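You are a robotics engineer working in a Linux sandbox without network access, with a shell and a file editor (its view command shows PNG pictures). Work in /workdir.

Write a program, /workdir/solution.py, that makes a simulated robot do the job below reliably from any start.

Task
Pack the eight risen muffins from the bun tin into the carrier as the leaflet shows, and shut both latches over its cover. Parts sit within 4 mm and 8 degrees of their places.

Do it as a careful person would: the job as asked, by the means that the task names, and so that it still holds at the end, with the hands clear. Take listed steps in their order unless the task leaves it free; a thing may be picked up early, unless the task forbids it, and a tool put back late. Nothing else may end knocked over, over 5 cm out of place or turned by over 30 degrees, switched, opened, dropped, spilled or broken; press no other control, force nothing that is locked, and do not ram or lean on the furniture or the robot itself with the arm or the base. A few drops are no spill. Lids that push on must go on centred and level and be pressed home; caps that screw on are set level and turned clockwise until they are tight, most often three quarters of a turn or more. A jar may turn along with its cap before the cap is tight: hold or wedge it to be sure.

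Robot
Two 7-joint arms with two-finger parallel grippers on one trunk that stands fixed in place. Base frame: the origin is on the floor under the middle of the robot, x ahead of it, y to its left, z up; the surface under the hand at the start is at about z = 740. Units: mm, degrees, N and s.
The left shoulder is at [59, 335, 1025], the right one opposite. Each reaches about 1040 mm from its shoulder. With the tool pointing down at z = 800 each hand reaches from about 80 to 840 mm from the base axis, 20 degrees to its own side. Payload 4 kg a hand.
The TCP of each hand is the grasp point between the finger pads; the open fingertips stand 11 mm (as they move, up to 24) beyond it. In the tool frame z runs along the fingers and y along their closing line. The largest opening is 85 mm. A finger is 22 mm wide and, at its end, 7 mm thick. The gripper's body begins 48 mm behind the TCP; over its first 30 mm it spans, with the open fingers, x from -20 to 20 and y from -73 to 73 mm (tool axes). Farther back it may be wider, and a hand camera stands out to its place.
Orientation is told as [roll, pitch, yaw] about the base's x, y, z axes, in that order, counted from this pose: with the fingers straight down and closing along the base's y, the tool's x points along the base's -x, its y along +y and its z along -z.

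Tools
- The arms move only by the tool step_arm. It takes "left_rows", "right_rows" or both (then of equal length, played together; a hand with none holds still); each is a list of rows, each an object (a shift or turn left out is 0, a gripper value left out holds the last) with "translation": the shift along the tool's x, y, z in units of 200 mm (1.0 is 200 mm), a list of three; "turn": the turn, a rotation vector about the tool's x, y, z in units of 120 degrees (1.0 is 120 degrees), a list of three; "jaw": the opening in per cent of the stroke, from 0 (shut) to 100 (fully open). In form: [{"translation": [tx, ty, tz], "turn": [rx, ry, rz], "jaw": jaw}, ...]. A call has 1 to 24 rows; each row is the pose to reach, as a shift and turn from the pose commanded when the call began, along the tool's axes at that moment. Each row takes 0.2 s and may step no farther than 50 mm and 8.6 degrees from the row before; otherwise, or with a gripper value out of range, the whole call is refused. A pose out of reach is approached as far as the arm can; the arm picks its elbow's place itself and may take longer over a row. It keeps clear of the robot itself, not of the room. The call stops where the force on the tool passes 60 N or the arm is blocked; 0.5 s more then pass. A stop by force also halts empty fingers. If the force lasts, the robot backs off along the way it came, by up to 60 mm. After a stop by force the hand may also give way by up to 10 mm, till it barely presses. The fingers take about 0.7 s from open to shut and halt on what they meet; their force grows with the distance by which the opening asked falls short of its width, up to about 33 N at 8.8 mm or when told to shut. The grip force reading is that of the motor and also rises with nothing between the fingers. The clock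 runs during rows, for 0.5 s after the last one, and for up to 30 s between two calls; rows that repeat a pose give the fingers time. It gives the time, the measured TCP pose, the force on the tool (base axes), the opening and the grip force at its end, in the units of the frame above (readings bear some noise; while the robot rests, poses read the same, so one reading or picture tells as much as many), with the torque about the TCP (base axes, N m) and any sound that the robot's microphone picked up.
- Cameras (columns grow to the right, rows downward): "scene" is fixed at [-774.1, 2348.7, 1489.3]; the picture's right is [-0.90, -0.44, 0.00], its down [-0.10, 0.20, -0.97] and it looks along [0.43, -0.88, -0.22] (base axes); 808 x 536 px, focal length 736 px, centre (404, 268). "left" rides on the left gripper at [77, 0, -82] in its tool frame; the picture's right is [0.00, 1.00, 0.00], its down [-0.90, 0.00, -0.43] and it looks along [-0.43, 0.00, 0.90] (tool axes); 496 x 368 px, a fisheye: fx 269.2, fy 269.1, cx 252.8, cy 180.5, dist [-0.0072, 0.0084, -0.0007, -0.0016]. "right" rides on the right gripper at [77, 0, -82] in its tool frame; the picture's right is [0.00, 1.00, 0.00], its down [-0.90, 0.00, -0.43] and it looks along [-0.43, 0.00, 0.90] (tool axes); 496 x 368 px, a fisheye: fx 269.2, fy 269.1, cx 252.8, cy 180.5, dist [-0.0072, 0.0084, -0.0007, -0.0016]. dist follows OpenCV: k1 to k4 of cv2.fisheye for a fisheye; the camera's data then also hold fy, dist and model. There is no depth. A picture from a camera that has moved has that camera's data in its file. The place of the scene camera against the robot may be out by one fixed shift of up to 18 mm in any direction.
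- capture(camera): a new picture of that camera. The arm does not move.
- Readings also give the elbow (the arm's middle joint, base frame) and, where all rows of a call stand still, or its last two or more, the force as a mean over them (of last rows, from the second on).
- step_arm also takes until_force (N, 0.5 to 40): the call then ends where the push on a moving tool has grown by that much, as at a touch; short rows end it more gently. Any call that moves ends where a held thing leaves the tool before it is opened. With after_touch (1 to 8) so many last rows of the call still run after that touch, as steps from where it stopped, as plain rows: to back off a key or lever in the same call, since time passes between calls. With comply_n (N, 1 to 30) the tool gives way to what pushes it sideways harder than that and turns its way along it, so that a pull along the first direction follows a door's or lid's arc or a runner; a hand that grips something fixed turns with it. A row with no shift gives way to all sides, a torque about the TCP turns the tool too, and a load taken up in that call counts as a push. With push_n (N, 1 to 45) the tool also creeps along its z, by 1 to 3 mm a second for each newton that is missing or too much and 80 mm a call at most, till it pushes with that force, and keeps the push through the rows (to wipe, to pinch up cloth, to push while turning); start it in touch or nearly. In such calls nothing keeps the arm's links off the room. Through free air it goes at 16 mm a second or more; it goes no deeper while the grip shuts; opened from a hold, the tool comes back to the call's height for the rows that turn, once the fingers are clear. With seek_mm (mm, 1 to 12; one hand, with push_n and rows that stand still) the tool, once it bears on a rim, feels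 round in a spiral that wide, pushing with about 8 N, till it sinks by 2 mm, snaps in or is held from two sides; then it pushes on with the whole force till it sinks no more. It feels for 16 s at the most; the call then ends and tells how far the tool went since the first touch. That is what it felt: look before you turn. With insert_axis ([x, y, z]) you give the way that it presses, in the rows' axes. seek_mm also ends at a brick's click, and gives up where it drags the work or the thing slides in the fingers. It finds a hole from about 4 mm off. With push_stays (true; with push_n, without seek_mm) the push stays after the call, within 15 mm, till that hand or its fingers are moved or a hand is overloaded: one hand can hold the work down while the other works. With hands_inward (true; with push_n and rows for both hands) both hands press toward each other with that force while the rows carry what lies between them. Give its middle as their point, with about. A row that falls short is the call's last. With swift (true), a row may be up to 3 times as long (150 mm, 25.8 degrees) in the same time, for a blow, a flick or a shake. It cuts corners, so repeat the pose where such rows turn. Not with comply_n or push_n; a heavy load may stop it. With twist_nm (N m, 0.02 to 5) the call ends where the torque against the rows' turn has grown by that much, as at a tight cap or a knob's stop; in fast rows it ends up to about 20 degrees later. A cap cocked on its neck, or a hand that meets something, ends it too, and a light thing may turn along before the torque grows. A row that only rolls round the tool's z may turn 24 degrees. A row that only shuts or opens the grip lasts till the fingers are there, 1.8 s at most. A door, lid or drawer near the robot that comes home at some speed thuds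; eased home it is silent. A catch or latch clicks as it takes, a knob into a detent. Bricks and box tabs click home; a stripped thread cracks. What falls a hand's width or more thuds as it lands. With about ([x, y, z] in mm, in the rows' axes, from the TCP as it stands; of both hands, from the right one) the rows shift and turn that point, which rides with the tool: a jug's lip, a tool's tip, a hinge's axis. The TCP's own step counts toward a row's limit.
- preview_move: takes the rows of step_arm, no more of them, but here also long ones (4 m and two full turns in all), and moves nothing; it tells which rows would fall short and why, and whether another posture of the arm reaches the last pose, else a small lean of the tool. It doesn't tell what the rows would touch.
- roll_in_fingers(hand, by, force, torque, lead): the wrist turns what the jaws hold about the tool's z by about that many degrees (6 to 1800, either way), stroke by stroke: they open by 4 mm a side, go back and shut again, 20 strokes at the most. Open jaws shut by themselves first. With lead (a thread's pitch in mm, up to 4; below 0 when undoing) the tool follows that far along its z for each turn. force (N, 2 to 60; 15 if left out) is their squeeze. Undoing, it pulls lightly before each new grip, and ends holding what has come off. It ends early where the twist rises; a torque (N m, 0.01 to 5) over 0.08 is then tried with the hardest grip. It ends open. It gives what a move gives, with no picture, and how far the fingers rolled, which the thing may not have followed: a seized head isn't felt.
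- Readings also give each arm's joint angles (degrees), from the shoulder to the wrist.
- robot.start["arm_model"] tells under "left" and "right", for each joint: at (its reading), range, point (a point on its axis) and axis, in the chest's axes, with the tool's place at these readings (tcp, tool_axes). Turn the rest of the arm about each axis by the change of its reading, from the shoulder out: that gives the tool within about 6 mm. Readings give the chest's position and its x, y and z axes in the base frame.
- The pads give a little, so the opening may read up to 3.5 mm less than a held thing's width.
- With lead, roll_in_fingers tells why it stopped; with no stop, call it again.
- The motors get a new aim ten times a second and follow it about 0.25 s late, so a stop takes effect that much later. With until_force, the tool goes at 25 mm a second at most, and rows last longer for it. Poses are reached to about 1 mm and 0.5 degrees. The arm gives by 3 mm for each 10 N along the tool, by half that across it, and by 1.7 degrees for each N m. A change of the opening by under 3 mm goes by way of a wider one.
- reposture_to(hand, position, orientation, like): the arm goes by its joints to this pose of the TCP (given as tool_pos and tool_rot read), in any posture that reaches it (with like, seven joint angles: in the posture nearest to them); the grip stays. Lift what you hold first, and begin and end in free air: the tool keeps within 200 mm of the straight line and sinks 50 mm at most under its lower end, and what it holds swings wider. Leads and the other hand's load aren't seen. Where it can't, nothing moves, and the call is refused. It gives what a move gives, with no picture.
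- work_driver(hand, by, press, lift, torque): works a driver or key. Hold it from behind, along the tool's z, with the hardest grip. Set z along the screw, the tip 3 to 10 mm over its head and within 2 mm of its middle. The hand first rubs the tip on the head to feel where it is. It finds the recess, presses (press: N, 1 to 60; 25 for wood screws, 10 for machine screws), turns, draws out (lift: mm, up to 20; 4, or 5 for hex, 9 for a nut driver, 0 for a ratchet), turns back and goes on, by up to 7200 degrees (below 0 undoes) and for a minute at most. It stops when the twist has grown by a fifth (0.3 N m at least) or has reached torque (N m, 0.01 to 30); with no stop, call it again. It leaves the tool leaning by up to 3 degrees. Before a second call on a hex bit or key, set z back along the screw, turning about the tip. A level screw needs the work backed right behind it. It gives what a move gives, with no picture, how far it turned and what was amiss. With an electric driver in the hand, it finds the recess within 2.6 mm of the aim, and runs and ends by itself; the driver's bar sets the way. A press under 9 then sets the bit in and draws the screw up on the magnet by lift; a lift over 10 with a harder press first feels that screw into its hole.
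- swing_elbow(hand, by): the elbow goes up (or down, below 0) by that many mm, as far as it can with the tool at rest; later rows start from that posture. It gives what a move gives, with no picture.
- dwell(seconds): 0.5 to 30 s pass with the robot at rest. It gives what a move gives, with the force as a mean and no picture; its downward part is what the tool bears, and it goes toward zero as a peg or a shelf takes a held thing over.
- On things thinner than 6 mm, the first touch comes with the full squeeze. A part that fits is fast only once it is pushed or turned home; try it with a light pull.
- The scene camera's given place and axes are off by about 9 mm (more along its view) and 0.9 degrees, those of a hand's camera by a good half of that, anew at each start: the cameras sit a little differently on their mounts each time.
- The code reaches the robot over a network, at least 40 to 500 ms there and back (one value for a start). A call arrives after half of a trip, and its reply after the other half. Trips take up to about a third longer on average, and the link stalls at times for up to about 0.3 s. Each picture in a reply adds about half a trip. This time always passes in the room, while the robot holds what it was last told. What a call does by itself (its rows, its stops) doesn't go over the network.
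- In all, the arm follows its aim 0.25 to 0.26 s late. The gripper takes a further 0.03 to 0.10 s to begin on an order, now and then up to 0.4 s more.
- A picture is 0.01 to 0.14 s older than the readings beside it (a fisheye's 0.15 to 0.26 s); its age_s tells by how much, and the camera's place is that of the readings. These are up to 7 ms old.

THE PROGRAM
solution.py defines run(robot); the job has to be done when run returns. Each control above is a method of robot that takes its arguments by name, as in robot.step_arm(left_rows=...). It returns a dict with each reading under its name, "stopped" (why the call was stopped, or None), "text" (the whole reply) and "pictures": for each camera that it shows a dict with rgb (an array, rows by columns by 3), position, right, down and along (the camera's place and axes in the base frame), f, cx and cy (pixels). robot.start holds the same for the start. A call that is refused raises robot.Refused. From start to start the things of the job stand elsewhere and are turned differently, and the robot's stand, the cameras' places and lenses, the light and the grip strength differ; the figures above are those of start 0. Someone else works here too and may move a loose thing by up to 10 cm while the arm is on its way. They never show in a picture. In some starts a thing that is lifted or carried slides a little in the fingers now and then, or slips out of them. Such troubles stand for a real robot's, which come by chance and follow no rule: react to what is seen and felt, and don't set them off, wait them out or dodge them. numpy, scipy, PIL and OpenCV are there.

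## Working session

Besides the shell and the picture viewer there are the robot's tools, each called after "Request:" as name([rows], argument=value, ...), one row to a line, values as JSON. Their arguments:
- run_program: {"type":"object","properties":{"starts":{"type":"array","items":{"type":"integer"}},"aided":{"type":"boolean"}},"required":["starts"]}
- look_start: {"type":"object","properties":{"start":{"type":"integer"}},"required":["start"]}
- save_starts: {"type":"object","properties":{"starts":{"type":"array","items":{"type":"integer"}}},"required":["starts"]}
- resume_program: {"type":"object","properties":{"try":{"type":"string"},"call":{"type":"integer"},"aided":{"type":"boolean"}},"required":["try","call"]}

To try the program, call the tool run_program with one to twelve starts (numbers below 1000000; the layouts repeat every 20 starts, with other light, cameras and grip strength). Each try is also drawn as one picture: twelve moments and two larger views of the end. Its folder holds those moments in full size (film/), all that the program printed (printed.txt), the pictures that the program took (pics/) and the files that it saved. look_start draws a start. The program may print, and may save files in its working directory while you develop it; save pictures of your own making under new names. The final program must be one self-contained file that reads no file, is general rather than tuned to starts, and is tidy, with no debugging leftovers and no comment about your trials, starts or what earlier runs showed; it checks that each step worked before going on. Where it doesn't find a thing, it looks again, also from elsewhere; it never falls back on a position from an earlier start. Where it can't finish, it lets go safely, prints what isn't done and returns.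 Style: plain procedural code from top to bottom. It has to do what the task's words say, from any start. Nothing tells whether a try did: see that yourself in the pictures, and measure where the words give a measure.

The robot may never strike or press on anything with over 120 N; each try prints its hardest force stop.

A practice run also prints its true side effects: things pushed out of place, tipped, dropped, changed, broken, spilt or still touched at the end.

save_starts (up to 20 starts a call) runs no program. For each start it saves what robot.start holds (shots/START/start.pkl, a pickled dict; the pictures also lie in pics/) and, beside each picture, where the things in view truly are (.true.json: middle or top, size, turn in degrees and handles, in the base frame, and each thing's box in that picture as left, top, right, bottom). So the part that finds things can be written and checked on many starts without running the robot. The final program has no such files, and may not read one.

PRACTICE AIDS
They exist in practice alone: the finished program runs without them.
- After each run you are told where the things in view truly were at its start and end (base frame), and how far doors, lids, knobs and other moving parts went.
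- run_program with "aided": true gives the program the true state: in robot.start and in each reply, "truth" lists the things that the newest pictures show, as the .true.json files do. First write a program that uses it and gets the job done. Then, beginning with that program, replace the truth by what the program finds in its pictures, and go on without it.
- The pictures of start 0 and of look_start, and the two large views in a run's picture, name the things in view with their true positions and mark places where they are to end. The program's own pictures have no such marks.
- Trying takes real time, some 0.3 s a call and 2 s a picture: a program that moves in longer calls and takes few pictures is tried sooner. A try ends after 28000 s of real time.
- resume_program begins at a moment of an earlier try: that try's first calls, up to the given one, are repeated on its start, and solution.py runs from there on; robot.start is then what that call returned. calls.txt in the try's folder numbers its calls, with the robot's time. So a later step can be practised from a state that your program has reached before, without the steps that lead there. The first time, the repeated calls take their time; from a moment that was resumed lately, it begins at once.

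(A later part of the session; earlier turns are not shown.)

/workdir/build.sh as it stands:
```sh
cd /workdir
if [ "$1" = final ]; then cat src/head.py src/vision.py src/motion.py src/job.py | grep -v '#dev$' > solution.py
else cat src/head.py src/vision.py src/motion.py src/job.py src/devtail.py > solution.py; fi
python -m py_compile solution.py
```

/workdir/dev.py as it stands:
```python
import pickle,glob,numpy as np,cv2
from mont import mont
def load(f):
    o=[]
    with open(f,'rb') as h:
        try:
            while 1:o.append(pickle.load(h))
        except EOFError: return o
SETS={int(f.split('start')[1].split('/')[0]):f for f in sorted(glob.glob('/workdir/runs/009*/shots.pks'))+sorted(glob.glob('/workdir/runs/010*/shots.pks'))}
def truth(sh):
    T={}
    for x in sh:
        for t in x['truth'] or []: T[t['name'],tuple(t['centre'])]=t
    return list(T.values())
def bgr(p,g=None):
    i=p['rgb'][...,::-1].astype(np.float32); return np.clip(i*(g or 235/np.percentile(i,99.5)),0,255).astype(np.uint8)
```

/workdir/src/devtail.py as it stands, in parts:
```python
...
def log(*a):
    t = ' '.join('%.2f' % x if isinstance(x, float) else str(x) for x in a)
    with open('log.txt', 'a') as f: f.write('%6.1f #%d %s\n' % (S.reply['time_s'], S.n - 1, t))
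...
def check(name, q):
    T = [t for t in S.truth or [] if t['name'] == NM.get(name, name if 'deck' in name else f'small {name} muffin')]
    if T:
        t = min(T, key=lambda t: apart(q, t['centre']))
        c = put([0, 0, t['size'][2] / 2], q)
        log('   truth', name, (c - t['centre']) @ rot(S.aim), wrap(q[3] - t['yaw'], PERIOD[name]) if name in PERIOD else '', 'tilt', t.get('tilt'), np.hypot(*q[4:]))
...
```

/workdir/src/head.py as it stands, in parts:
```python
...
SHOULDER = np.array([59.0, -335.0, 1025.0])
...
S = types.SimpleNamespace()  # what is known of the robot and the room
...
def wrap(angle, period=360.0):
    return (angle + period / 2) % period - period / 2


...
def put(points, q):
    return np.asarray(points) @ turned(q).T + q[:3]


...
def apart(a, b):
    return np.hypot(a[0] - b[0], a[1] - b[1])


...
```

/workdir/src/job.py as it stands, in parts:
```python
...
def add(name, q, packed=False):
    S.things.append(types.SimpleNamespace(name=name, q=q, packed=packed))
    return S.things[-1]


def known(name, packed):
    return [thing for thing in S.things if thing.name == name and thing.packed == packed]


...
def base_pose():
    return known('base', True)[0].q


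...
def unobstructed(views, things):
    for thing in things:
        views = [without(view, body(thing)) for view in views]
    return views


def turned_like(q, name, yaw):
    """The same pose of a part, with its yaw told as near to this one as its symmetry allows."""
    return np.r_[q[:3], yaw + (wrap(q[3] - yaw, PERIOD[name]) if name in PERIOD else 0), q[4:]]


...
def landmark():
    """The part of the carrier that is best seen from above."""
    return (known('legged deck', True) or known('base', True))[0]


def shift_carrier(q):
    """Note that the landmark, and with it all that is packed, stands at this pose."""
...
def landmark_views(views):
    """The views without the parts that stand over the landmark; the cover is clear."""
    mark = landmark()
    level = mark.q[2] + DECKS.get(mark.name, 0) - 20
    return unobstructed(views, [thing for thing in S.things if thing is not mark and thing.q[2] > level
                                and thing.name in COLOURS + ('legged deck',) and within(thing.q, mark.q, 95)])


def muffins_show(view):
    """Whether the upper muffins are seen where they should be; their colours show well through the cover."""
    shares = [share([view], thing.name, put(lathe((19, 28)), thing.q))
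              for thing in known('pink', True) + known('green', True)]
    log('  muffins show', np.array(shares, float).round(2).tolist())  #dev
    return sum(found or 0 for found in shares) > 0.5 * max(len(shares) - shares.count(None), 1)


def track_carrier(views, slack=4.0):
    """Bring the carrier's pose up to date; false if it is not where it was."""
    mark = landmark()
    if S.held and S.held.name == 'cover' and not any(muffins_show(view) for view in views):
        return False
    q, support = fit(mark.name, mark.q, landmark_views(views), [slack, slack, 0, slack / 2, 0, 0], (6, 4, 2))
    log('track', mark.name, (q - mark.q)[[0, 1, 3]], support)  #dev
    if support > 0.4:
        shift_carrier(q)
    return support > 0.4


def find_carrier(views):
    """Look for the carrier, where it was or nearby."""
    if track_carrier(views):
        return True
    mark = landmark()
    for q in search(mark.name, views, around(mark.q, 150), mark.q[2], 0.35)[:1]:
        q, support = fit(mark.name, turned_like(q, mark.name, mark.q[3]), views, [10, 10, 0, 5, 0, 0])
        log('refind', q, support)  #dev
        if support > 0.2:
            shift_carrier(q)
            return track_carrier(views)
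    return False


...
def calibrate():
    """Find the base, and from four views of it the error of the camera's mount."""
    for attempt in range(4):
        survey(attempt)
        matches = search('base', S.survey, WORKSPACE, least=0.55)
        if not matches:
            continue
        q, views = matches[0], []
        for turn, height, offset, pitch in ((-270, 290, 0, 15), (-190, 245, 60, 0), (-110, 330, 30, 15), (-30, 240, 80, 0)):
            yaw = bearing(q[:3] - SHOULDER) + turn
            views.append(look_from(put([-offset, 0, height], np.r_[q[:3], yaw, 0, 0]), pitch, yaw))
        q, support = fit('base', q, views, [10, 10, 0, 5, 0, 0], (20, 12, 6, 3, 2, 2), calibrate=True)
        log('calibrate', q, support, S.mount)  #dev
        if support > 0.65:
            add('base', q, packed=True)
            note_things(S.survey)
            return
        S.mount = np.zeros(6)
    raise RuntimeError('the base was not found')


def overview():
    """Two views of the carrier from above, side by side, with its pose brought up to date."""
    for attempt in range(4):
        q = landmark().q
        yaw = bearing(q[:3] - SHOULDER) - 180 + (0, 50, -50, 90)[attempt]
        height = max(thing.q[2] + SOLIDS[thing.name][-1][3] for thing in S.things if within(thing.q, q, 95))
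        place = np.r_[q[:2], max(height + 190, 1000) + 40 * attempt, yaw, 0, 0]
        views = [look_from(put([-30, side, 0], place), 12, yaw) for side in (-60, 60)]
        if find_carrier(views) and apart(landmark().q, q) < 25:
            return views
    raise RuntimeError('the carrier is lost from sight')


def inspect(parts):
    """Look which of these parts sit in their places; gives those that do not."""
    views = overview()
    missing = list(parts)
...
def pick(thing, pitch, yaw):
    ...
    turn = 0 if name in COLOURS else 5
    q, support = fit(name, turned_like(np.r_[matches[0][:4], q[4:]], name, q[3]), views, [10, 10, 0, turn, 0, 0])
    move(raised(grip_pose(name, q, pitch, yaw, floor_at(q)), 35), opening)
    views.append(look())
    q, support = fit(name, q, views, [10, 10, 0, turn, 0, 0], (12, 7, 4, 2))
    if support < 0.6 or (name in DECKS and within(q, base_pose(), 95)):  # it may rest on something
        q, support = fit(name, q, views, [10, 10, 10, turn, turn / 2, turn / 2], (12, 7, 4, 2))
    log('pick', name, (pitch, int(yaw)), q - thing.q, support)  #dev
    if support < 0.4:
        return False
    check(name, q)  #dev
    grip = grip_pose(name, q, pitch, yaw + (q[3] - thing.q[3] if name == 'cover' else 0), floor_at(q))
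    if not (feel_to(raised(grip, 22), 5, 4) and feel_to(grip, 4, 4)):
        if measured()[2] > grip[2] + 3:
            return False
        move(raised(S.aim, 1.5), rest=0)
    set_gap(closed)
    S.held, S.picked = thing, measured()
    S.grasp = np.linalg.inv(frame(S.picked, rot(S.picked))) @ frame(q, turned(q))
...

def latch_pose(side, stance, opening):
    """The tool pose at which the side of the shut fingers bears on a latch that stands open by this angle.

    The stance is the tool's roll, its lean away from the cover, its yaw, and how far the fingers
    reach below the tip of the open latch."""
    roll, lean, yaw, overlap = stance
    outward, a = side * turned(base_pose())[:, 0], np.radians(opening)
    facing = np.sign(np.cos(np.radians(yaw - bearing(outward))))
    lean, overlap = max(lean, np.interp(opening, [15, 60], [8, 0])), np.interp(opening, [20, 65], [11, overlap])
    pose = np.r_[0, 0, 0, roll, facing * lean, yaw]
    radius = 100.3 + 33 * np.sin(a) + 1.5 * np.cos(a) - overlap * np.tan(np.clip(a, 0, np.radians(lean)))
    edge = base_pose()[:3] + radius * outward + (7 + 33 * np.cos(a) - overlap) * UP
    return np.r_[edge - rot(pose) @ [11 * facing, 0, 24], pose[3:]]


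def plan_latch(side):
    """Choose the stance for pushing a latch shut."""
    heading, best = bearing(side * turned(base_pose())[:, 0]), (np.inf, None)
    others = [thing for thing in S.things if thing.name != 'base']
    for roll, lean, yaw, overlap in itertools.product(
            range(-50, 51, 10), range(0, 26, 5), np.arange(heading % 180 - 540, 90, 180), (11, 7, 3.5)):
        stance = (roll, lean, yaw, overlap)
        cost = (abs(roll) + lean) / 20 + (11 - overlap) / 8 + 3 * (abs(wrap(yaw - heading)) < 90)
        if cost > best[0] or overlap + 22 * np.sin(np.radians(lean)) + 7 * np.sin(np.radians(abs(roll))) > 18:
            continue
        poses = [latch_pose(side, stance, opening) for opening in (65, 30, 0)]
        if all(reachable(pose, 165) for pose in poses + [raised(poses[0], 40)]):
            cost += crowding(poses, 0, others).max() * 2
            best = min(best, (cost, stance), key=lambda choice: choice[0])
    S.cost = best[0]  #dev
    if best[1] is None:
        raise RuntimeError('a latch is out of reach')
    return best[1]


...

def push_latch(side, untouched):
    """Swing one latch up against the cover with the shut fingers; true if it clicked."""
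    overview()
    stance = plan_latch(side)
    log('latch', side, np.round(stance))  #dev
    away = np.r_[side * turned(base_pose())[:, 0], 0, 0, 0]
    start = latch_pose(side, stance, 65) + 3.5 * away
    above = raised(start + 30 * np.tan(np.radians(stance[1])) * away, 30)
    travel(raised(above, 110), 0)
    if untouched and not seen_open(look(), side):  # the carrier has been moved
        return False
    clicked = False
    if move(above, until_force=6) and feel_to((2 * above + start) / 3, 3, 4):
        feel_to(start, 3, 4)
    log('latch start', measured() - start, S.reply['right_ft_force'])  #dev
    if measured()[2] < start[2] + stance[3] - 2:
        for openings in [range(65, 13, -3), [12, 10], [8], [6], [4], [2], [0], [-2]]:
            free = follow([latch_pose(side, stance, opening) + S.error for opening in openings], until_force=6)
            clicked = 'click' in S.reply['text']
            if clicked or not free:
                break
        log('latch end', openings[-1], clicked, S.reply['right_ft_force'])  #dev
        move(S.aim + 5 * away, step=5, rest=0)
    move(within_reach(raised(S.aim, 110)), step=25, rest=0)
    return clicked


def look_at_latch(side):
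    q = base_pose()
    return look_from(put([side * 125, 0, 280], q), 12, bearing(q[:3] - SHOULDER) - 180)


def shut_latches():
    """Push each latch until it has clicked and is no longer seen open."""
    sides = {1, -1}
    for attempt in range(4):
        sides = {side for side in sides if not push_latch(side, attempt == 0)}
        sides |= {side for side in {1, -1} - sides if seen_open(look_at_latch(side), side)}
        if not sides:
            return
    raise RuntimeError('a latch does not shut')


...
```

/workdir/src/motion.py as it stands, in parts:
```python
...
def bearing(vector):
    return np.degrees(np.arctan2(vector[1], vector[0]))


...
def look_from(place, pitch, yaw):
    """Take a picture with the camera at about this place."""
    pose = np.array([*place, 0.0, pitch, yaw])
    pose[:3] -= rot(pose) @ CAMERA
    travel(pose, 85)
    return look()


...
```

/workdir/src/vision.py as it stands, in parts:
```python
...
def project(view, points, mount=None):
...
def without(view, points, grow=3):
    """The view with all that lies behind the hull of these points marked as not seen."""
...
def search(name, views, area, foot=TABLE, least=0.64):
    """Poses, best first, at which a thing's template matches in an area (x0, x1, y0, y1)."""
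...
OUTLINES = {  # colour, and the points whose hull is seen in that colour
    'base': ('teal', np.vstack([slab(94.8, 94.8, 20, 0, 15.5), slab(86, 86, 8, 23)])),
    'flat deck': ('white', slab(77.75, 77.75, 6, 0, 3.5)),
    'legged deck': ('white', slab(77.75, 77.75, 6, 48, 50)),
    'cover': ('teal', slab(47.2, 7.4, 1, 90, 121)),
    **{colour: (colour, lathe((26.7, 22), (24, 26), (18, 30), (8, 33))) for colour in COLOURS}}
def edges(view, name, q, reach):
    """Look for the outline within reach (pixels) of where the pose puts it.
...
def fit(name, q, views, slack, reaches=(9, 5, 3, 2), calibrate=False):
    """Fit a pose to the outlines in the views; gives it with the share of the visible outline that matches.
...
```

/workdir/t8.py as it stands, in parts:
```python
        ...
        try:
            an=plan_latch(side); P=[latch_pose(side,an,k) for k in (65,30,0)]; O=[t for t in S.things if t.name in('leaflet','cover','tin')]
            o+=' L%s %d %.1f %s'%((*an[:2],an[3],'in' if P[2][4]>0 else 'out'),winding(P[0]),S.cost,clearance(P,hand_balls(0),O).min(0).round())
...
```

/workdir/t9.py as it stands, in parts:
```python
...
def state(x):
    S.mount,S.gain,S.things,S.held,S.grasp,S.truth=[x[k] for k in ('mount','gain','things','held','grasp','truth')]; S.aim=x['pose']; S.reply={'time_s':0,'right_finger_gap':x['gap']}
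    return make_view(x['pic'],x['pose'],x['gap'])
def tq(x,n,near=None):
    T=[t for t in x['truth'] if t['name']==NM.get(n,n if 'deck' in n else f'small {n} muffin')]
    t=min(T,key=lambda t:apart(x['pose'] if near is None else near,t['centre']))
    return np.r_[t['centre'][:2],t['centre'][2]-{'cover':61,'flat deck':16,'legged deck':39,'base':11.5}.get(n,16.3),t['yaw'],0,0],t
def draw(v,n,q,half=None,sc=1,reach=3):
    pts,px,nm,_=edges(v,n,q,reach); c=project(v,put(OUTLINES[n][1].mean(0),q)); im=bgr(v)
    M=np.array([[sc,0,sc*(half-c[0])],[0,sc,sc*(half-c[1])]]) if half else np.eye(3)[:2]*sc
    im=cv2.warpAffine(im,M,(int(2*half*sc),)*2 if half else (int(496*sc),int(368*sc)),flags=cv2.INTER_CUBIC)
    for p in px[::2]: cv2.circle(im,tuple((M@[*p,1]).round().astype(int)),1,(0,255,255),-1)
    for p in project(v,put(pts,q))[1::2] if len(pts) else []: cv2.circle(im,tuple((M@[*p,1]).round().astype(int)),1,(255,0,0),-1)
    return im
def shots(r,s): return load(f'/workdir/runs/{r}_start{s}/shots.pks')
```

```bash
cd /workdir && grep -a -o 'legg([^)]*)' runs/016_start20/log.txt | tr '\n' ' '; grep -a 'things' runs/016_start38/log.txt | grep -a -o 'pink([^)]*)' | tr '\n' ' '; cat > t11.py <<'E'
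exec(open('t9.py').read())
ims=[]
for st,k in ((24,10),(24,11),(38,44),(38,45)):
    ims.append(bgr(state(shots('016',st)[k])))
X=shots('016',20)
for k in (48,49):
    v=state(X[k]); q=[t for t in S.things if t.name=='legged deck'][0].q; q=np.r_[q[:2],746.7,q[3],0,0]
    ims.append(draw(v,'legged deck',q,None,1,5))
V=[state(X[48]),state(X[49])]
print(fit('legged deck',q,V,[10,10,0,5,0,0]),fit('legged deck',q,V,[10,10,10,5,3,3]))
X=shots('016',27)
for k in (61,62,63):
    v=state(X[k]); ims.append(draw(v,'legged deck',landmark().q,None,1,3))
cv2.imwrite('v/a.png',np.vstack([np.hstack(ims[:3]),np.hstack(ims[3:6]),np.hstack(ims[6:])]))
E
python t11.py
```

```text
legg(475,-396) legg(478,-390) legg(403,-366) pink(544,195) pink(583,-273) pink(547,198) pink(586,-273) pink(342,-239) pink(592,153) (array([ 439.2, -153. ,  746.7,   81.4,    0. ,    0. ]), np.float64(0.65625)) (array([ 438.4, -152.3,  745.1,   81.5,   -1.9,    0.2]), np.float64(0.6834170854271356))
```

View /workdir/v/a.png

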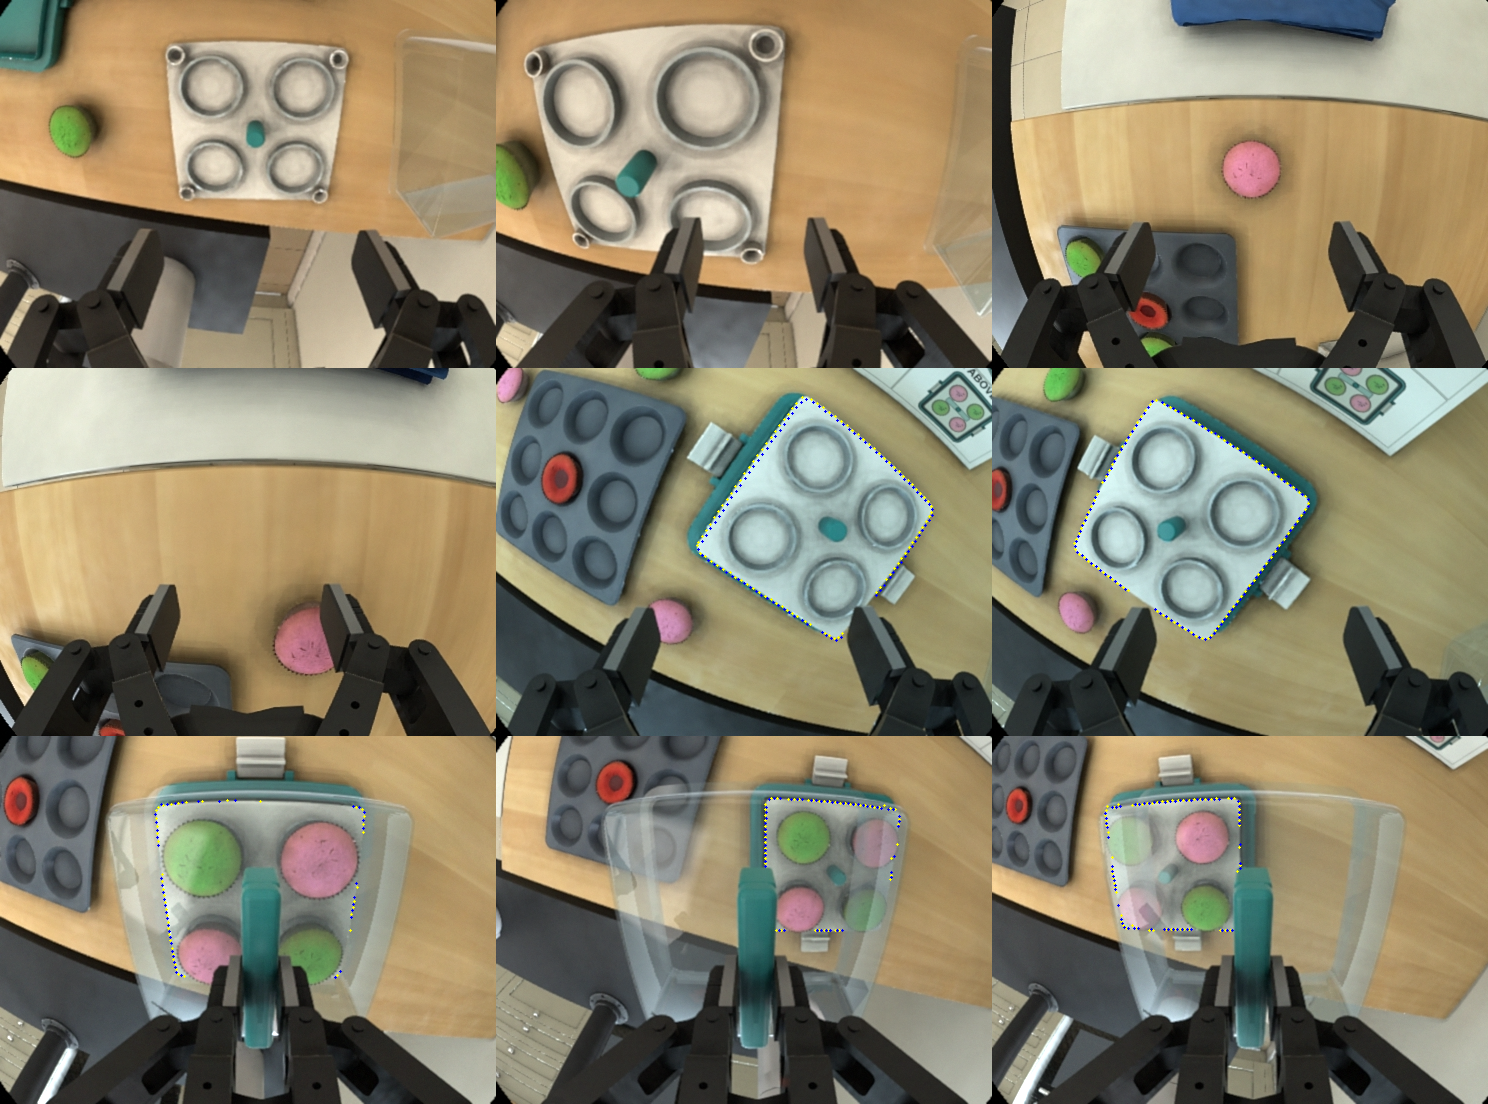

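```bash
cd /workdir && grep -a calibrate runs/01[56]_start*/log.txt | cut -c6-140; cat > t11.py <<'E'
exec(open('t9.py').read())
import re
# joint refit of mount from many shots: carrier poses free per group
def bundle(r,st):
    X=shots(r,st); L=open(f'runs/{r}_start{st}/log.txt').read()
    groups=[('base',list(range(6,10)),X[15])]
    for m in re.finditer(r'#(\d+) inspect (flat deck|legged deck|yellow|pink) .*True',L):
        i=int(m[1]); g=('base' if m[2] in('flat deck','yellow') else 'legged deck',[i-1,i],X[i+1])
        if all(g[1]!=h[1] for h in groups): groups.append(g)
    data=[]
    for name,idx,after in groups:
        V=[state(X[i]) for i in idx]; state(after); q=[t for t in S.things if t.name==name and t.packed][0].q.copy()
        q,s=fit(name,q,V,[5,5,0,2,0,0],(6,4,3)); F=[edges(v,name,q,3) for v in V]; data.append((name,V,F,q,s))
    m0=S.mount.copy()
    def res(x,split=False):
        out=[]
        for k,(name,V,F,q,s) in enumerate(data):
            qq=q+np.r_[x[7+3*k:9+3*k],0,x[9+3*k],0,0]
            for v,(p,px,n,_) in zip(V,F):
                w=dict(v,f=v['f']*(1+x[6]*FF),fy=v['fy']*(1+x[6]*FF)); out.append(np.sum((project(w,put(p,qq),m0+x[:6])-px)*n,1))
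        return out if split else np.concatenate(out)
    for FF in (0,0.01):
        x0=np.zeros(7+3*len(data)); x=least_squares(lambda x:np.r_[0.3*np.arcsinh(res(x)/0.3),x*0.1],x0).x
        print(r,st,'dm',x[:3],x[3:6].round(2).tolist(),'f%%%.2f'%x[6],'rms0',[round(float(np.median(np.abs(o))),1) for o in res(x0,1)],'->',[round(float(np.median(np.abs(o))),1) for o in res(x,1)])
for r,st in (('016',20),('016',21),('016',24),('016',27),('016',30),('015',5)): bundle(r,st)
E
python t11.py
```

```text
015_start11/log.txt:  70.3 #9 calibrate [ 431.5 -122.4  740.    84.3    0.     0. ] 0.91 [ 0.1  2.9 10.2  0.7 -0.4 -0. ]
015_start12/log.txt:  73.7 #9 calibrate [ 470.4 -267.5  740.    28.3    0.     0. ] 0.83 [ 4.4 -1.9  4.   0.   0.1  0.6]
015_start2/log.txt:  65.9 #9 calibrate [ 468.3 -202.1  740.    69.6    0.     0. ] 0.91 [-5.2 -1.5 -5.1  0.3  0.3 -0.4]
015_start3/log.txt:  72.6 #9 calibrate [ 460.7 -197.8  740.    85.7    0.     0. ] 0.90 [-3.8 -2.2 -9.7 -0.5  0.  -0.4]
015_start5/log.txt:  70.9 #9 calibrate [ 507.3 -203.9  740.   120.3    0.     0. ] 0.84 [ 0.  -4.9  6.7  0.3 -0.1 -0.1]
015_start9/log.txt:  75.6 #9 calibrate [ 461.7 -164.   740.    82.3    0.     0. ] 0.91 [ 1.8  2.6  3.6  0.4 -0.2  0.6]
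016_start20/log.txt:  63.1 #9 calibrate [ 439.4 -151.4  740.    81.8    0.     0. ] 0.90 [-1.5 -1.3  7.5 -0.3  0.3  0.8]
016_start21/log.txt:  70.5 #9 calibrate [ 496.8 -193.3  740.     6.5    0.     0. ] 0.87 [ 2.5 -5.9 -4.7  0.4 -0.4  0.2]
016_start24/log.txt:  73.0 #9 calibrate [ 440.1 -133.2  740.    82.5    0.     0. ] 0.91 [-2.   0.1  6.2  0.3  0.2 -0.1]
016_start26/log.txt:  66.8 #9 calibrate [ 451.7 -196.8  740.    -2.     0.     0. ] 0.86 [ 4.6 -0.6 -1.8  0.5 -0.1  0.3]
016_start27/log.txt:  63.2 #9 calibrate [ 348.5 -271.   740.    18.     0.     0. ] 0.84 [-1.3 -3.7 -5.   0.5  0.8  0.3]
016_start30/log.txt:  78.4 #9 calibrate [ 368.7 -121.5  740.    93.     0.     0. ] 0.90 [ 2.  -2.   8.2  0.5 -0.7  0. ]
016_start34/log.txt:  63.3 #9 calibrate [ 407.9 -245.8  740.    93.4    0.     0. ] 0.90 [ 4.4  0.4 -6.7  0.1 -0.8  0.4]
016_start36/log.txt:  76.7 #9 calibrate [ 455.7 -140.5  740.    -0.4    0.     0. ] 0.89 [ 1.  -3.2  3.4 -0.3 -0.3  0.5]
016_start37/log.txt:  66.1 #9 calibrate [ 519.7 -136.6  740.    96.1    0.     0. ] 0.91 [ 6.3 -0.3 -1.9  0.2 -0.3  0.3]
016_start38/log.txt:  63.6 #9 calibrate [ 390.9 -266.   740.    17.1    0.     0. ] 0.86 [ 1.4  4.4 -5.3 -0.6 -0.  -0.1]
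016 20 dm [ 0.8 -0.4 -0.1] [0.06, 0.31, -0.93] f%0.00 rms0 [0.3, 0.2, 0.1, 0.2, 0.3, 1.0, 0.4, 1.0, 0.8, 0.5, 0.7, 0.5] -> [0.3, 0.5, 0.2, 0.2, 0.1, 0.2, 0.2, 0.2, 0.2, 0.1, 0.3, 0.3]
016 20 dm [ 0.8 -0.6  2.6] [0.09, 0.32, -0.93] f%-1.00 rms0 [0.3, 0.2, 0.1, 0.2, 0.3, 1.0, 0.4, 1.0, 0.8, 0.5, 0.7, 0.5] -> [0.3, 0.4, 0.2, 0.1, 0.1, 0.2, 0.1, 0.2, 0.1, 0.1, 0.3, 0.3]
016 21 dm [ 0.6  0.3 -0. ] [-0.04, 0.2, -0.52] f%0.00 rms0 [0.2, 0.2, 0.1, 0.1, 0.2, 0.4, 0.2, 0.4, 0.6, 0.2, 0.6, 0.4] -> [0.2, 0.2, 0.2, 0.1, 0.1, 0.1, 0.2, 0.2, 0.2, 0.1, 0.3, 0.3]
016 21 dm [0.6 0.1 1.9] [-0.01, 0.2, -0.52] f%-0.67 rms0 [0.2, 0.2, 0.1, 0.1, 0.2, 0.4, 0.2, 0.4, 0.6, 0.2, 0.6, 0.4] -> [0.2, 0.3, 0.2, 0.1, 0.1, 0.1, 0.1, 0.1, 0.1, 0.1, 0.3, 0.3]
016 24 dm [0.6 0.5 0. ] [-0.09, 0.07, 0.3] f%0.00 rms0 [0.1, 0.1, 0.1, 0.1, 0.2, 0.3, 0.2, 0.3, 0.3, 0.2, 0.5, 0.3] -> [0.1, 0.2, 0.1, 0.2, 0.2, 0.1, 0.1, 0.1, 0.2, 0.2, 0.4, 0.3]
016 24 dm [0.6 0.3 1.7] [-0.05, 0.07, 0.3] f%-0.59 rms0 [0.1, 0.1, 0.1, 0.1, 0.2, 0.3, 0.2, 0.3, 0.3, 0.2, 0.5, 0.3] -> [0.2, 0.2, 0.2, 0.2, 0.1, 0.1, 0.1, 0.2, 0.2, 0.2, 0.3, 0.3]
016 27 dm [-0.2 -0.  -0.1] [0.01, -0.06, 0.12] f%-0.00 rms0 [0.1, 0.1, 0.1, 0.1, 0.2, 0.1, 0.2, 0.1, 0.2, 0.2, 0.2, 0.4] -> [0.1, 0.1, 0.2, 0.1, 0.2, 0.1, 0.1, 0.1, 0.2, 0.2, 0.2, 0.3]
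016 27 dm [-0.2 -0.2  1.2] [0.05, -0.06, 0.13] f%-0.44 rms0 [0.1, 0.1, 0.1, 0.1, 0.2, 0.1, 0.2, 0.1, 0.2, 0.2, 0.2, 0.4] -> [0.2, 0.1, 0.2, 0.1, 0.1, 0.1, 0.1, 0.1, 0.2, 0.3, 0.1, 0.2]
016 30 dm [ 1.1  0.4 -0. ] [-0.07, 0.26, -0.24] f%0.00 rms0 [0.2, 0.2, 0.1, 0.2, 0.3, 0.3, 0.3, 0.4, 0.3, 0.3, 0.2, 0.2] -> [0.2, 0.2, 0.2, 0.2, 0.2, 0.2, 0.1, 0.2, 0.2, 0.2, 0.2, 0.2]
016 30 dm [1.1 0.4 0. ] [-0.07, 0.26, -0.24] f%-0.02 rms0 [0.2, 0.2, 0.1, 0.2, 0.3, 0.3, 0.3, 0.4, 0.3, 0.3, 0.2, 0.2] -> [0.2, 0.2, 0.2, 0.2, 0.2, 0.2, 0.1, 0.2, 0.2, 0.2, 0.2, 0.2]
015 5 dm [-0.   0.1 -0.1] [-0.01, -0.07, 0.45] f%0.00 rms0 [0.2, 0.2, 0.1, 0.2, 0.3, 0.3, 0.3, 0.3, 0.3, 0.6, 0.4, 0.5] -> [0.2, 0.2, 0.1, 0.2, 0.1, 0.2, 0.1, 0.1, 0.2, 0.2, 0.2, 0.2]
015 5 dm [-0.  -0.3  1.8] [0.05, -0.07, 0.45] f%-0.69 rms0 [0.2, 0.2, 0.1, 0.2, 0.3, 0.3, 0.3, 0.3, 0.3, 0.6, 0.4, 0.5] -> [0.2, 0.2, 0.2, 0.2, 0.1, 0.1, 0.1, 0.1, 0.2, 0.2, 0.2, 0.2]
```

```bash
cd /workdir && cat > t11.py <<'E'
exec(open('t9.py').read())
import re
for r,st in [('016',20),('016',21),('016',24),('016',30)]+[('015',s) for s in (2,3,5,9,11,12)]+[('014',s) for s in (0,1,7,8)]:
    X=shots(r,st); V=[state(x) for x in X[:10]]; state(X[10]); q=base_pose().copy(); m0=S.mount.copy()
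    S.mount=np.zeros(6); q1,s1=fit('base',q,V[6:],[10,10,0,5,0,0],(20,12,6,3),calibrate=True)
    S.mount=np.zeros(6); q2,s=fit('base',q1,V,[10,10,0,5,0,0],(20,12,6,3,2,2),calibrate=True)
    o=''
    if X[9]['truth']:
        t=turned_like(tq(X[9],'base')[0],'base',q[3]); o=f'err old {(q-t)[[0,1,3]].round(1)} new {(q2-t)[[0,1,3]].round(1)}'
    print(st,(S.mount-m0)[:3],(S.mount-m0)[3:].round(2).tolist(),round(s,2),o)
E
python t11.py
```

```text
20 [ 0.3 -0.3 -0.1] [0.03, 0.21, -0.99] 0.84 
21 [0.3 0.9 0.2] [-0.16, 0.15, -0.56] 0.86 
24 [0.4 0.8 0.2] [-0.16, 0.02, 0.35] 0.84 
30 [0.9 0.3 0.1] [-0.06, 0.22, -0.23] 0.81 
2 [-0.7 -0.   0.1] [0.02, -0.2, 0.42] 0.85 err old [ 0.3 -0.1 -0.4] new [ 0.4 -0.1  0. ]
3 [-0.5  0.3  0.1] [-0.06, -0.07, -0.19] 0.87 err old [-0.3  0.2 -0.3] new [-0.3  0.2 -0.4]
5 [-0.8  0.3  0. ] [-0.06, -0.21, 0.39] 0.82 err old [ 0.3  0.1 -0.7] new [ 0.4  0.1 -0.3]
9 [ 0.1 -0.1  0. ] [0.01, 0.0, 0.11] 0.84 err old [-0.3  0.   0.3] new [-0.3  0.   0.4]
11 [-0.2  0.  -0. ] [-0.0, 0.03, -0.39] 0.82 err old [-0.5 -0.4  0.3] new [-0.6 -0.4 -0. ]
12 [0.2 0.2 0.1] [-0.05, 0.04, 0.01] 0.8 err old [-0.6 -0.5  0.3] new [-0.6 -0.5  0.3]
0 [-0.8  0.   0.1] [-0.02, -0.11, -0.27] 0.86 err old [ 0.8  0.7 -0.1] new [ 0.9  0.7 -0.3]
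1 [-0.1  0.4  0.2] [-0.08, 0.01, -0.23] 0.87 err old [0.2 0.5 0.2] new [ 0.2  0.5 -0. ]
7 [0.1 0.3 0.1] [-0.06, 0.04, -0.16] 0.84 err old [-0.4 -0.3  0.4] new [-0.3 -0.3  0.2]
8 [0.  0.3 0. ] [-0.05, 0.0, 0.01] 0.82 err old [0.2 0.4 0.4] new [0.2 0.4 0.4]
```

```bash
cd /workdir && cat > t11.py <<'E'
exec(open('t9.py').read())
import re
sup={}
for r,st in [('016',s) for s in (20,21,24,26,27,30,34,36,37,38)]+[('015',s) for s in (2,3,5,9,11,12)]:
    X=shots(r,st); L=open(f'runs/{r}_start{st}/log.txt').read()
    V=[state(x) for x in X[:10]]; state(X[10]); q=base_pose().copy()
    fit('base',q,V,[10,10,0,5,0,0],(6,3,2),calibrate=True); M=S.mount.copy()
    i=int(re.search(r'#(\d+) inspect pink',L)[1]); V=[state(X[i-1]),state(X[i])]; S.mount=M
    b=base_pose(); q,s=fit('base',b,unobstructed(V,[landmark()]),[3,3,0,1,0,0],(6,4,2)); o=''
    q2,s2=fit('base',b,[without(v,put(OUTLINES['legged deck'][1],landmark().q),1) for v in V],[3,3,0,1,0,0],(6,4,2))
    if X[i]['truth']: t=turned_like(tq(X[i],'base')[0],'base',q[3]); o=f'err old {(b-t)[[0,1,3]].round(1)} new {(q-t)[[0,1,3]].round(1)} {(q2-t)[[0,1,3]].round(1)}'
    print(st,(q-b)[[0,1,3]],round(s,2),(q2-b)[[0,1,3]],round(s2,2),o)
    for m in re.finditer(r'#(\d+) pick (.*?) \(.*\[(.*)\] ',L):
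        i=int(m[1]); v=state(X[i]); S.mount=M; th=min(known(m[2],False),key=lambda t:apart(t.q,X[i]['pose'])); q=th.q+np.array(m[3].split(),float)
        sup.setdefault(m[2],[]).append(fit(m[2],q,[v],[1,1,0,0,0,0],(3,2))[1])
for k in sup: print(k,np.sort(sup[k]).round(2)[:8].tolist())
E
python t11.py
```

```text
20 [ 2.1  0.8 -1.2] 0.82 [ 2.   0.8 -1.2] 0.82 
21 [-1.9  0.2 -0.6] 0.76 [-1.9  0.2 -0.7] 0.78 
24 [-0.4 -1.   0.3] 0.84 [-0.5 -1.   0.4] 0.84 
26 [ 0.4 -0.3 -0.1] 0.74 [ 0.2 -0.3 -0.1] 0.81 
27 [ 0.2  0.5 -0.1] 0.73 [ 0.2  0.5 -0.1] 0.74 
30 [ 0.4  0.3 -0.2] 0.88 [ 0.3  0.3 -0.2] 0.49 
34 [-0.5  0.3 -0.7] 0.79 [-0.5  0.3 -0.7] 0.8 
36 [-0.5  0.4 -0.3] 0.8 [-0.5  0.4 -0.3] 0.38 
37 [ 1.7  0.3 -0.1] 0.81 [ 1.7  0.3 -0.1] 0.81 
38 [ 0.2 -0.1 -0.3] 0.79 [ 0.1 -0.1 -0.2] 0.82 
2 [-0.8  0.5  0.5] 0.88 [-0.9  0.5  0.5] 0.87 err old [ 0.3 -0.8 -0.6] new [-0.6 -0.3 -0.1] [-0.6 -0.3 -0.1]
3 [-0.3  0.8  0.2] 0.81 [-0.3  0.8  0.1] 0.69 err old [ 0.3 -0.4 -0.3] new [-0.   0.4 -0.1] [ 0.   0.4 -0.2]
5 [-0.4 -0.2  0.3] 0.71 [-0.4 -0.2  0.4] 0.71 err old [-0.   0.2 -0.7] new [-0.4  0.  -0.4] [-0.4  0.  -0.4]
9 [-0.6 -0.3  0.1] 0.83 [-0.6 -0.3  0.1] 0.4 err old [-0.1  0.4  0.4] new [-0.7  0.1  0.5] [-0.7  0.1  0.5]
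11 [ 0.4  0.6 -0.3] 0.85 [ 0.3  0.6 -0.3] 0.87 err old [-0.6 -0.5  0.2] new [-0.2  0.1 -0.2] [-0.3  0.1 -0.1]
12 [-1.4 -0.7 -0.4] 0.74 [-1.4 -0.7 -0.4] 0.39 err old [0.9 0.2 0.6] new [-0.6 -0.5  0.2] [-0.5 -0.5  0.2]
flat deck [0.12, 0.76, 0.86, 0.87, 0.88, 0.89, 0.89, 0.9]
yellow [0.86, 0.9, 0.93, 0.93, 0.94, 0.96, 0.96, 0.96]
red [0.68, 0.69, 0.72, 0.72, 0.72, 0.73, 0.76, 0.77]
legged deck [0.03, 0.72, 0.84, 0.9, 0.94, 0.97, 0.97, 0.98]
pink [0.0, 0.91, 0.92, 0.95, 0.96, 0.97, 0.97, 0.98]
green [0.71, 0.76, 0.8, 0.83, 0.84, 0.85, 0.85, 0.86]
cover [0.75, 0.76, 0.8, 0.8, 0.81, 0.82, 0.83, 0.85]
```

```bash
cd /workdir && python - <<'E'
p='src/job.py'; s=open(p).read()
def rep(a,b):
    global s
    assert s.count(a)==1,(s.count(a),a)
    s=s.replace(a,b)
def between(a,b,new):
    global s
    i=s.index(a); j=s.index(b,i); s=s[:i]+new+s[j:]
rep('''        if support > 0.65:
            add('base', q, packed=True)
''','''        if support > 0.65:
            q = fit('base', q, views + S.survey, [2, 2, 0, 2, 0, 0], (6, 3, 2, 2), calibrate=True)[0]
            log('calibrate', q, S.mount)  #dev
            add('base', q, packed=True)
''')
rep('"""Find the base, and from four views of it the error of the camera\'s mount."""','"""Find the base, and from views of it all round the error of the camera\'s mount."""')
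between("    if S.held and S.held.name == 'cover' and not any(","def find_carrier(",'''    hazy = S.held is not None and S.held.name == 'cover'
    if hazy and not any(muffins_show(view) for view in views):
        return False
    q, support = fit(mark.name, mark.q, landmark_views(views), [slack, slack, 0, slack / 2, 0, 0], (6, 4, 2))
    log('track', mark.name, (q - mark.q)[[0, 1, 3]], support)  #dev
    if support > 0.4:
        shift_carrier(q)
    return support > 0.4 or hazy


''')
rep("    return sum(found or 0 for found in shares) > 0.5 * max(len(shares) - shares.count(None), 1)","    return sum(found is not None and found > 0.7 for found in shares) >= 2")
rep('''        if find_carrier(views) and apart(landmark().q, q) < 25:
            return views
''','''        if find_carrier(views) and apart(landmark().q, q) < 25:
            if known('legged deck', True):  # the decks have some play in the base
                q, support = fit('base', base_pose(), unobstructed(views, [landmark()]), [3, 3, 0, 1, 0, 0], (6, 4, 2))
                log('base', (q - base_pose())[[0, 1, 3]], support)  #dev
                if support > 0.6:
                    known('base', True)[0].q = q
            return views
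''')
rep('''    if support < 0.4:
        return False
    check(name, q)''','''    if fit(name, q, views[1:], [1, 1, 0, 0, 0, 0], (3, 2))[1] < 0.4:  # moved since the first look
        log('not there any more', name)  #dev
        return False
    check(name, q)''')
rep('''        poses = [latch_pose(side, stance, opening) for opening in (65, 30, 0)]
''','''        poses = [latch_pose(side, stance, *state) for state in ((65, 6), (30, 0), (0, 0))]
''')
rep("def latch_pose(side, stance, opening):","def latch_pose(side, stance, opening, off=0.0):")
rep('''    reach below the tip of the open latch."""''','''    reach below the tip of the open latch. With off, the fingers stay that far from it."""''')
rep("radius = 100.3 + 33","radius = off + 100.3 + 33")
rep("def push_latch(side, untouched):","def push_latch(side, attempt):")
rep("    start = latch_pose(side, stance, 65) + 3.5 * away\n","    start = latch_pose(side, stance, 65, (6, 9, 4, 12)[attempt])\n")
rep("    if untouched and not","    if attempt == 0 and not")
rep("push_latch(side, attempt == 0)","push_latch(side, attempt)")
between("def look_at_latch(","def shut_latches(",'''def look_at_latch(side):
    """A picture from straight above a latch, with the camera on the outer side of the hand."""
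    place = put([side * 125, 0, 280], base_pose())
    easy = bearing(place - SHOULDER) - 150
    return look_from(place, 12, easy + np.clip(wrap(bearing(base_pose()[:3] - place) - easy), -130, 130))


''')
open(p,'w').write(s)
E
sh build.sh; sed -i 's/P=\[latch_pose(side,an,k) for k in (65,30,0)\]/P=[latch_pose(side,an,k,o_) for k,o_ in ((65,6),(30,0),(0,0))]/' t8.py; python t8.py
```

```text
0  L(0, 0, 3.5, 'out') 11 7.0 [  8.   2. 154.] L(0, 0, 11, 'out') -134 0.8 [  8. 254. 171.] 3.0s
1  L(0, 0, 11, 'out') 132 0.8 [  8. 130. 268.] L(-10, 5, 3.5, 'in') 136 11.6 [  2. 127.   2.] 3.8s
2  L(0, 0, 11, 'out') -139 0.8 [  8. 248. 227.] L(0, 10, 11, 'out') 5 4.2 [  8.   4. 135.] 3.9s
3  L(0, 0, 11, 'out') -122 0.8 [  8. 141. 301.] L(0, 0, 11, 'out') 21 0.8 [  8. 134.  40.] 3.4s
4  L(0, 0, 11, 'out') -135 0.8 [  8. 236. 187.] L(0, 0, 3.5, 'out') 11 7.0 [  8.   2. 145.] 4.1s
5  L(0, 0, 11, 'out') -89 0.8 [  8.  89. 243.] L(0, 0, 11, 'out') 56 0.8 [  8. 229.  17.] 3.9s
6  L(0, 10, 3.5, 'in') 135 8.9 [  3.   7. 161.] L(0, 0, 11, 'out') 117 0.8 [  8. 275. 116.] 4.5s
7  L(0, 0, 11, 'out') -26 0.8 [  8.  94. 104.] L(50, 20, 3.5, 'out') -135 8.5 [  3. 363. 203.] 4.5s
8  L(0, 0, 11, 'out') -135 0.8 [  8. 190.] L(0, 0, 11, 'out') 14 0.8 [  8. 159.] 3.6s
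9  L(0, 0, 11, 'out') -131 0.8 [  8. 266.] L(0, 5, 11, 'out') 13 1.2 [8. 8.] 4.1s
10  L(0, 0, 3.5, 'out') 12 7.0 [  8.   2. 311.] L(0, 0, 11, 'out') -128 0.8 [  8. 225. 276.] 3.4s
11  L(0, 0, 11, 'out') 11 0.8 [  8.  15. 239.] L(0, 0, 11, 'out') -136 0.8 [  8. 275. 234.] 3.2s
12  L(0, 0, 11, 'out') -16 0.8 [ 8. 86. 87.] L(20, 5, 11, 'out') -161 2.1 [  8. 213. 332.] 3.5s
13  L(0, 0, 11, 'out') -143 0.8 [  8. 204. 273.] L(0, 0, 11, 'out') 6 0.8 [  8. 133.  18.] 2.9s
14  L(0, 0, 11, 'out') -107 0.8 [  8. 236. 249.] L(0, 0, 3.5, 'out') 28 7.0 [  8. 250.   2.] 3.6s
15  L(0, 0, 11, 'out') -126 0.8 [  8. 264. 216.] L(0, 10, 11, 'out') 17 3.4 [  8.   5. 197.] 3.2s
16  L(0, 0, 11, 'out') 110 0.8 [  8. 156. 285.] L(0, 15, 11, 'in') 132 6.8 [  9. 195.  12.] 5.0s
17  L(0, 0, 11, 'out') 28 0.8 [ 8. 30.] L(0, 0, 11, 'out') -120 0.8 [  8. 290.] 4.1s
18  L(40, 15, 7, 'out') -147 8.1 [  3. 391. 196.] L(0, 0, 11, 'out') -26 0.8 [  8. 101. 102.] 5.1s
19  L(0, 15, 11, 'in') 138 4.4 [  9. 196.  28.] L(-10, 0, 11, 'out') 110 1.3 [  8. 110. 296.] 6.4s
```

```bash
cd /workdir && sed -i 's/((65, 6), (30, 0), (0, 0))/((65, 5), (30, 0), (0, 0))/; s/(6, 9, 4, 12)\[attempt\]/(5, 8, 3.5, 11)[attempt]/' src/job.py && sh build.sh && cat > ev.py <<'E'
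import sys,glob,re
for f in sorted(glob.glob(f'/workdir/runs/{sys.argv[1]}_start*/log.txt'),key=lambda f:int(re.search(r'start(\d+)',f)[1])):
    L=open(f).read().splitlines(); print('==',f.split('/')[-2],L[-1][:12]); seen=set()
    for l in L:
        l=re.sub(r' +',' ',l); show=bool(re.search(r'stop|not there|refind|error|False|inject|Trace',l))
        m=re.search(r'grasp \[(.*?)\] \[(.*)\] (\S+)$',l)
        if m: show=max(abs(float(x)) for x in m[1].split())>2.3 or float(m[3])<0.45
        m=re.search(r'(track|\d base) .*\[(.*?)\] (\S+)$',l)
        if m: show=max(abs(float(x)) for x in m[2].split())>3.5 or float(m[3])<0.5 and m[1]=='track'
        m=re.search(r'touch .*? \[(.*?)\]',l)
        if m: d=[float(x) for x in m[1].split()]; show=abs(d[2])>2.2
        m=re.search(r'latch start \[(.*?)\]',l)
        if m: show=float(m[1].split()[2])>1.5
        m=re.search(r'latch white \S+ (\S+)',l)
        if m: show=m[1]=='None' or 0.3<float(m[1])<0.8
        if ' things ' in l: n=l.split()[1]; show=n not in('#5','#9'); l=l[:20]
        if show: print('  ',l[:150])
E
```

```text
(no output)
```

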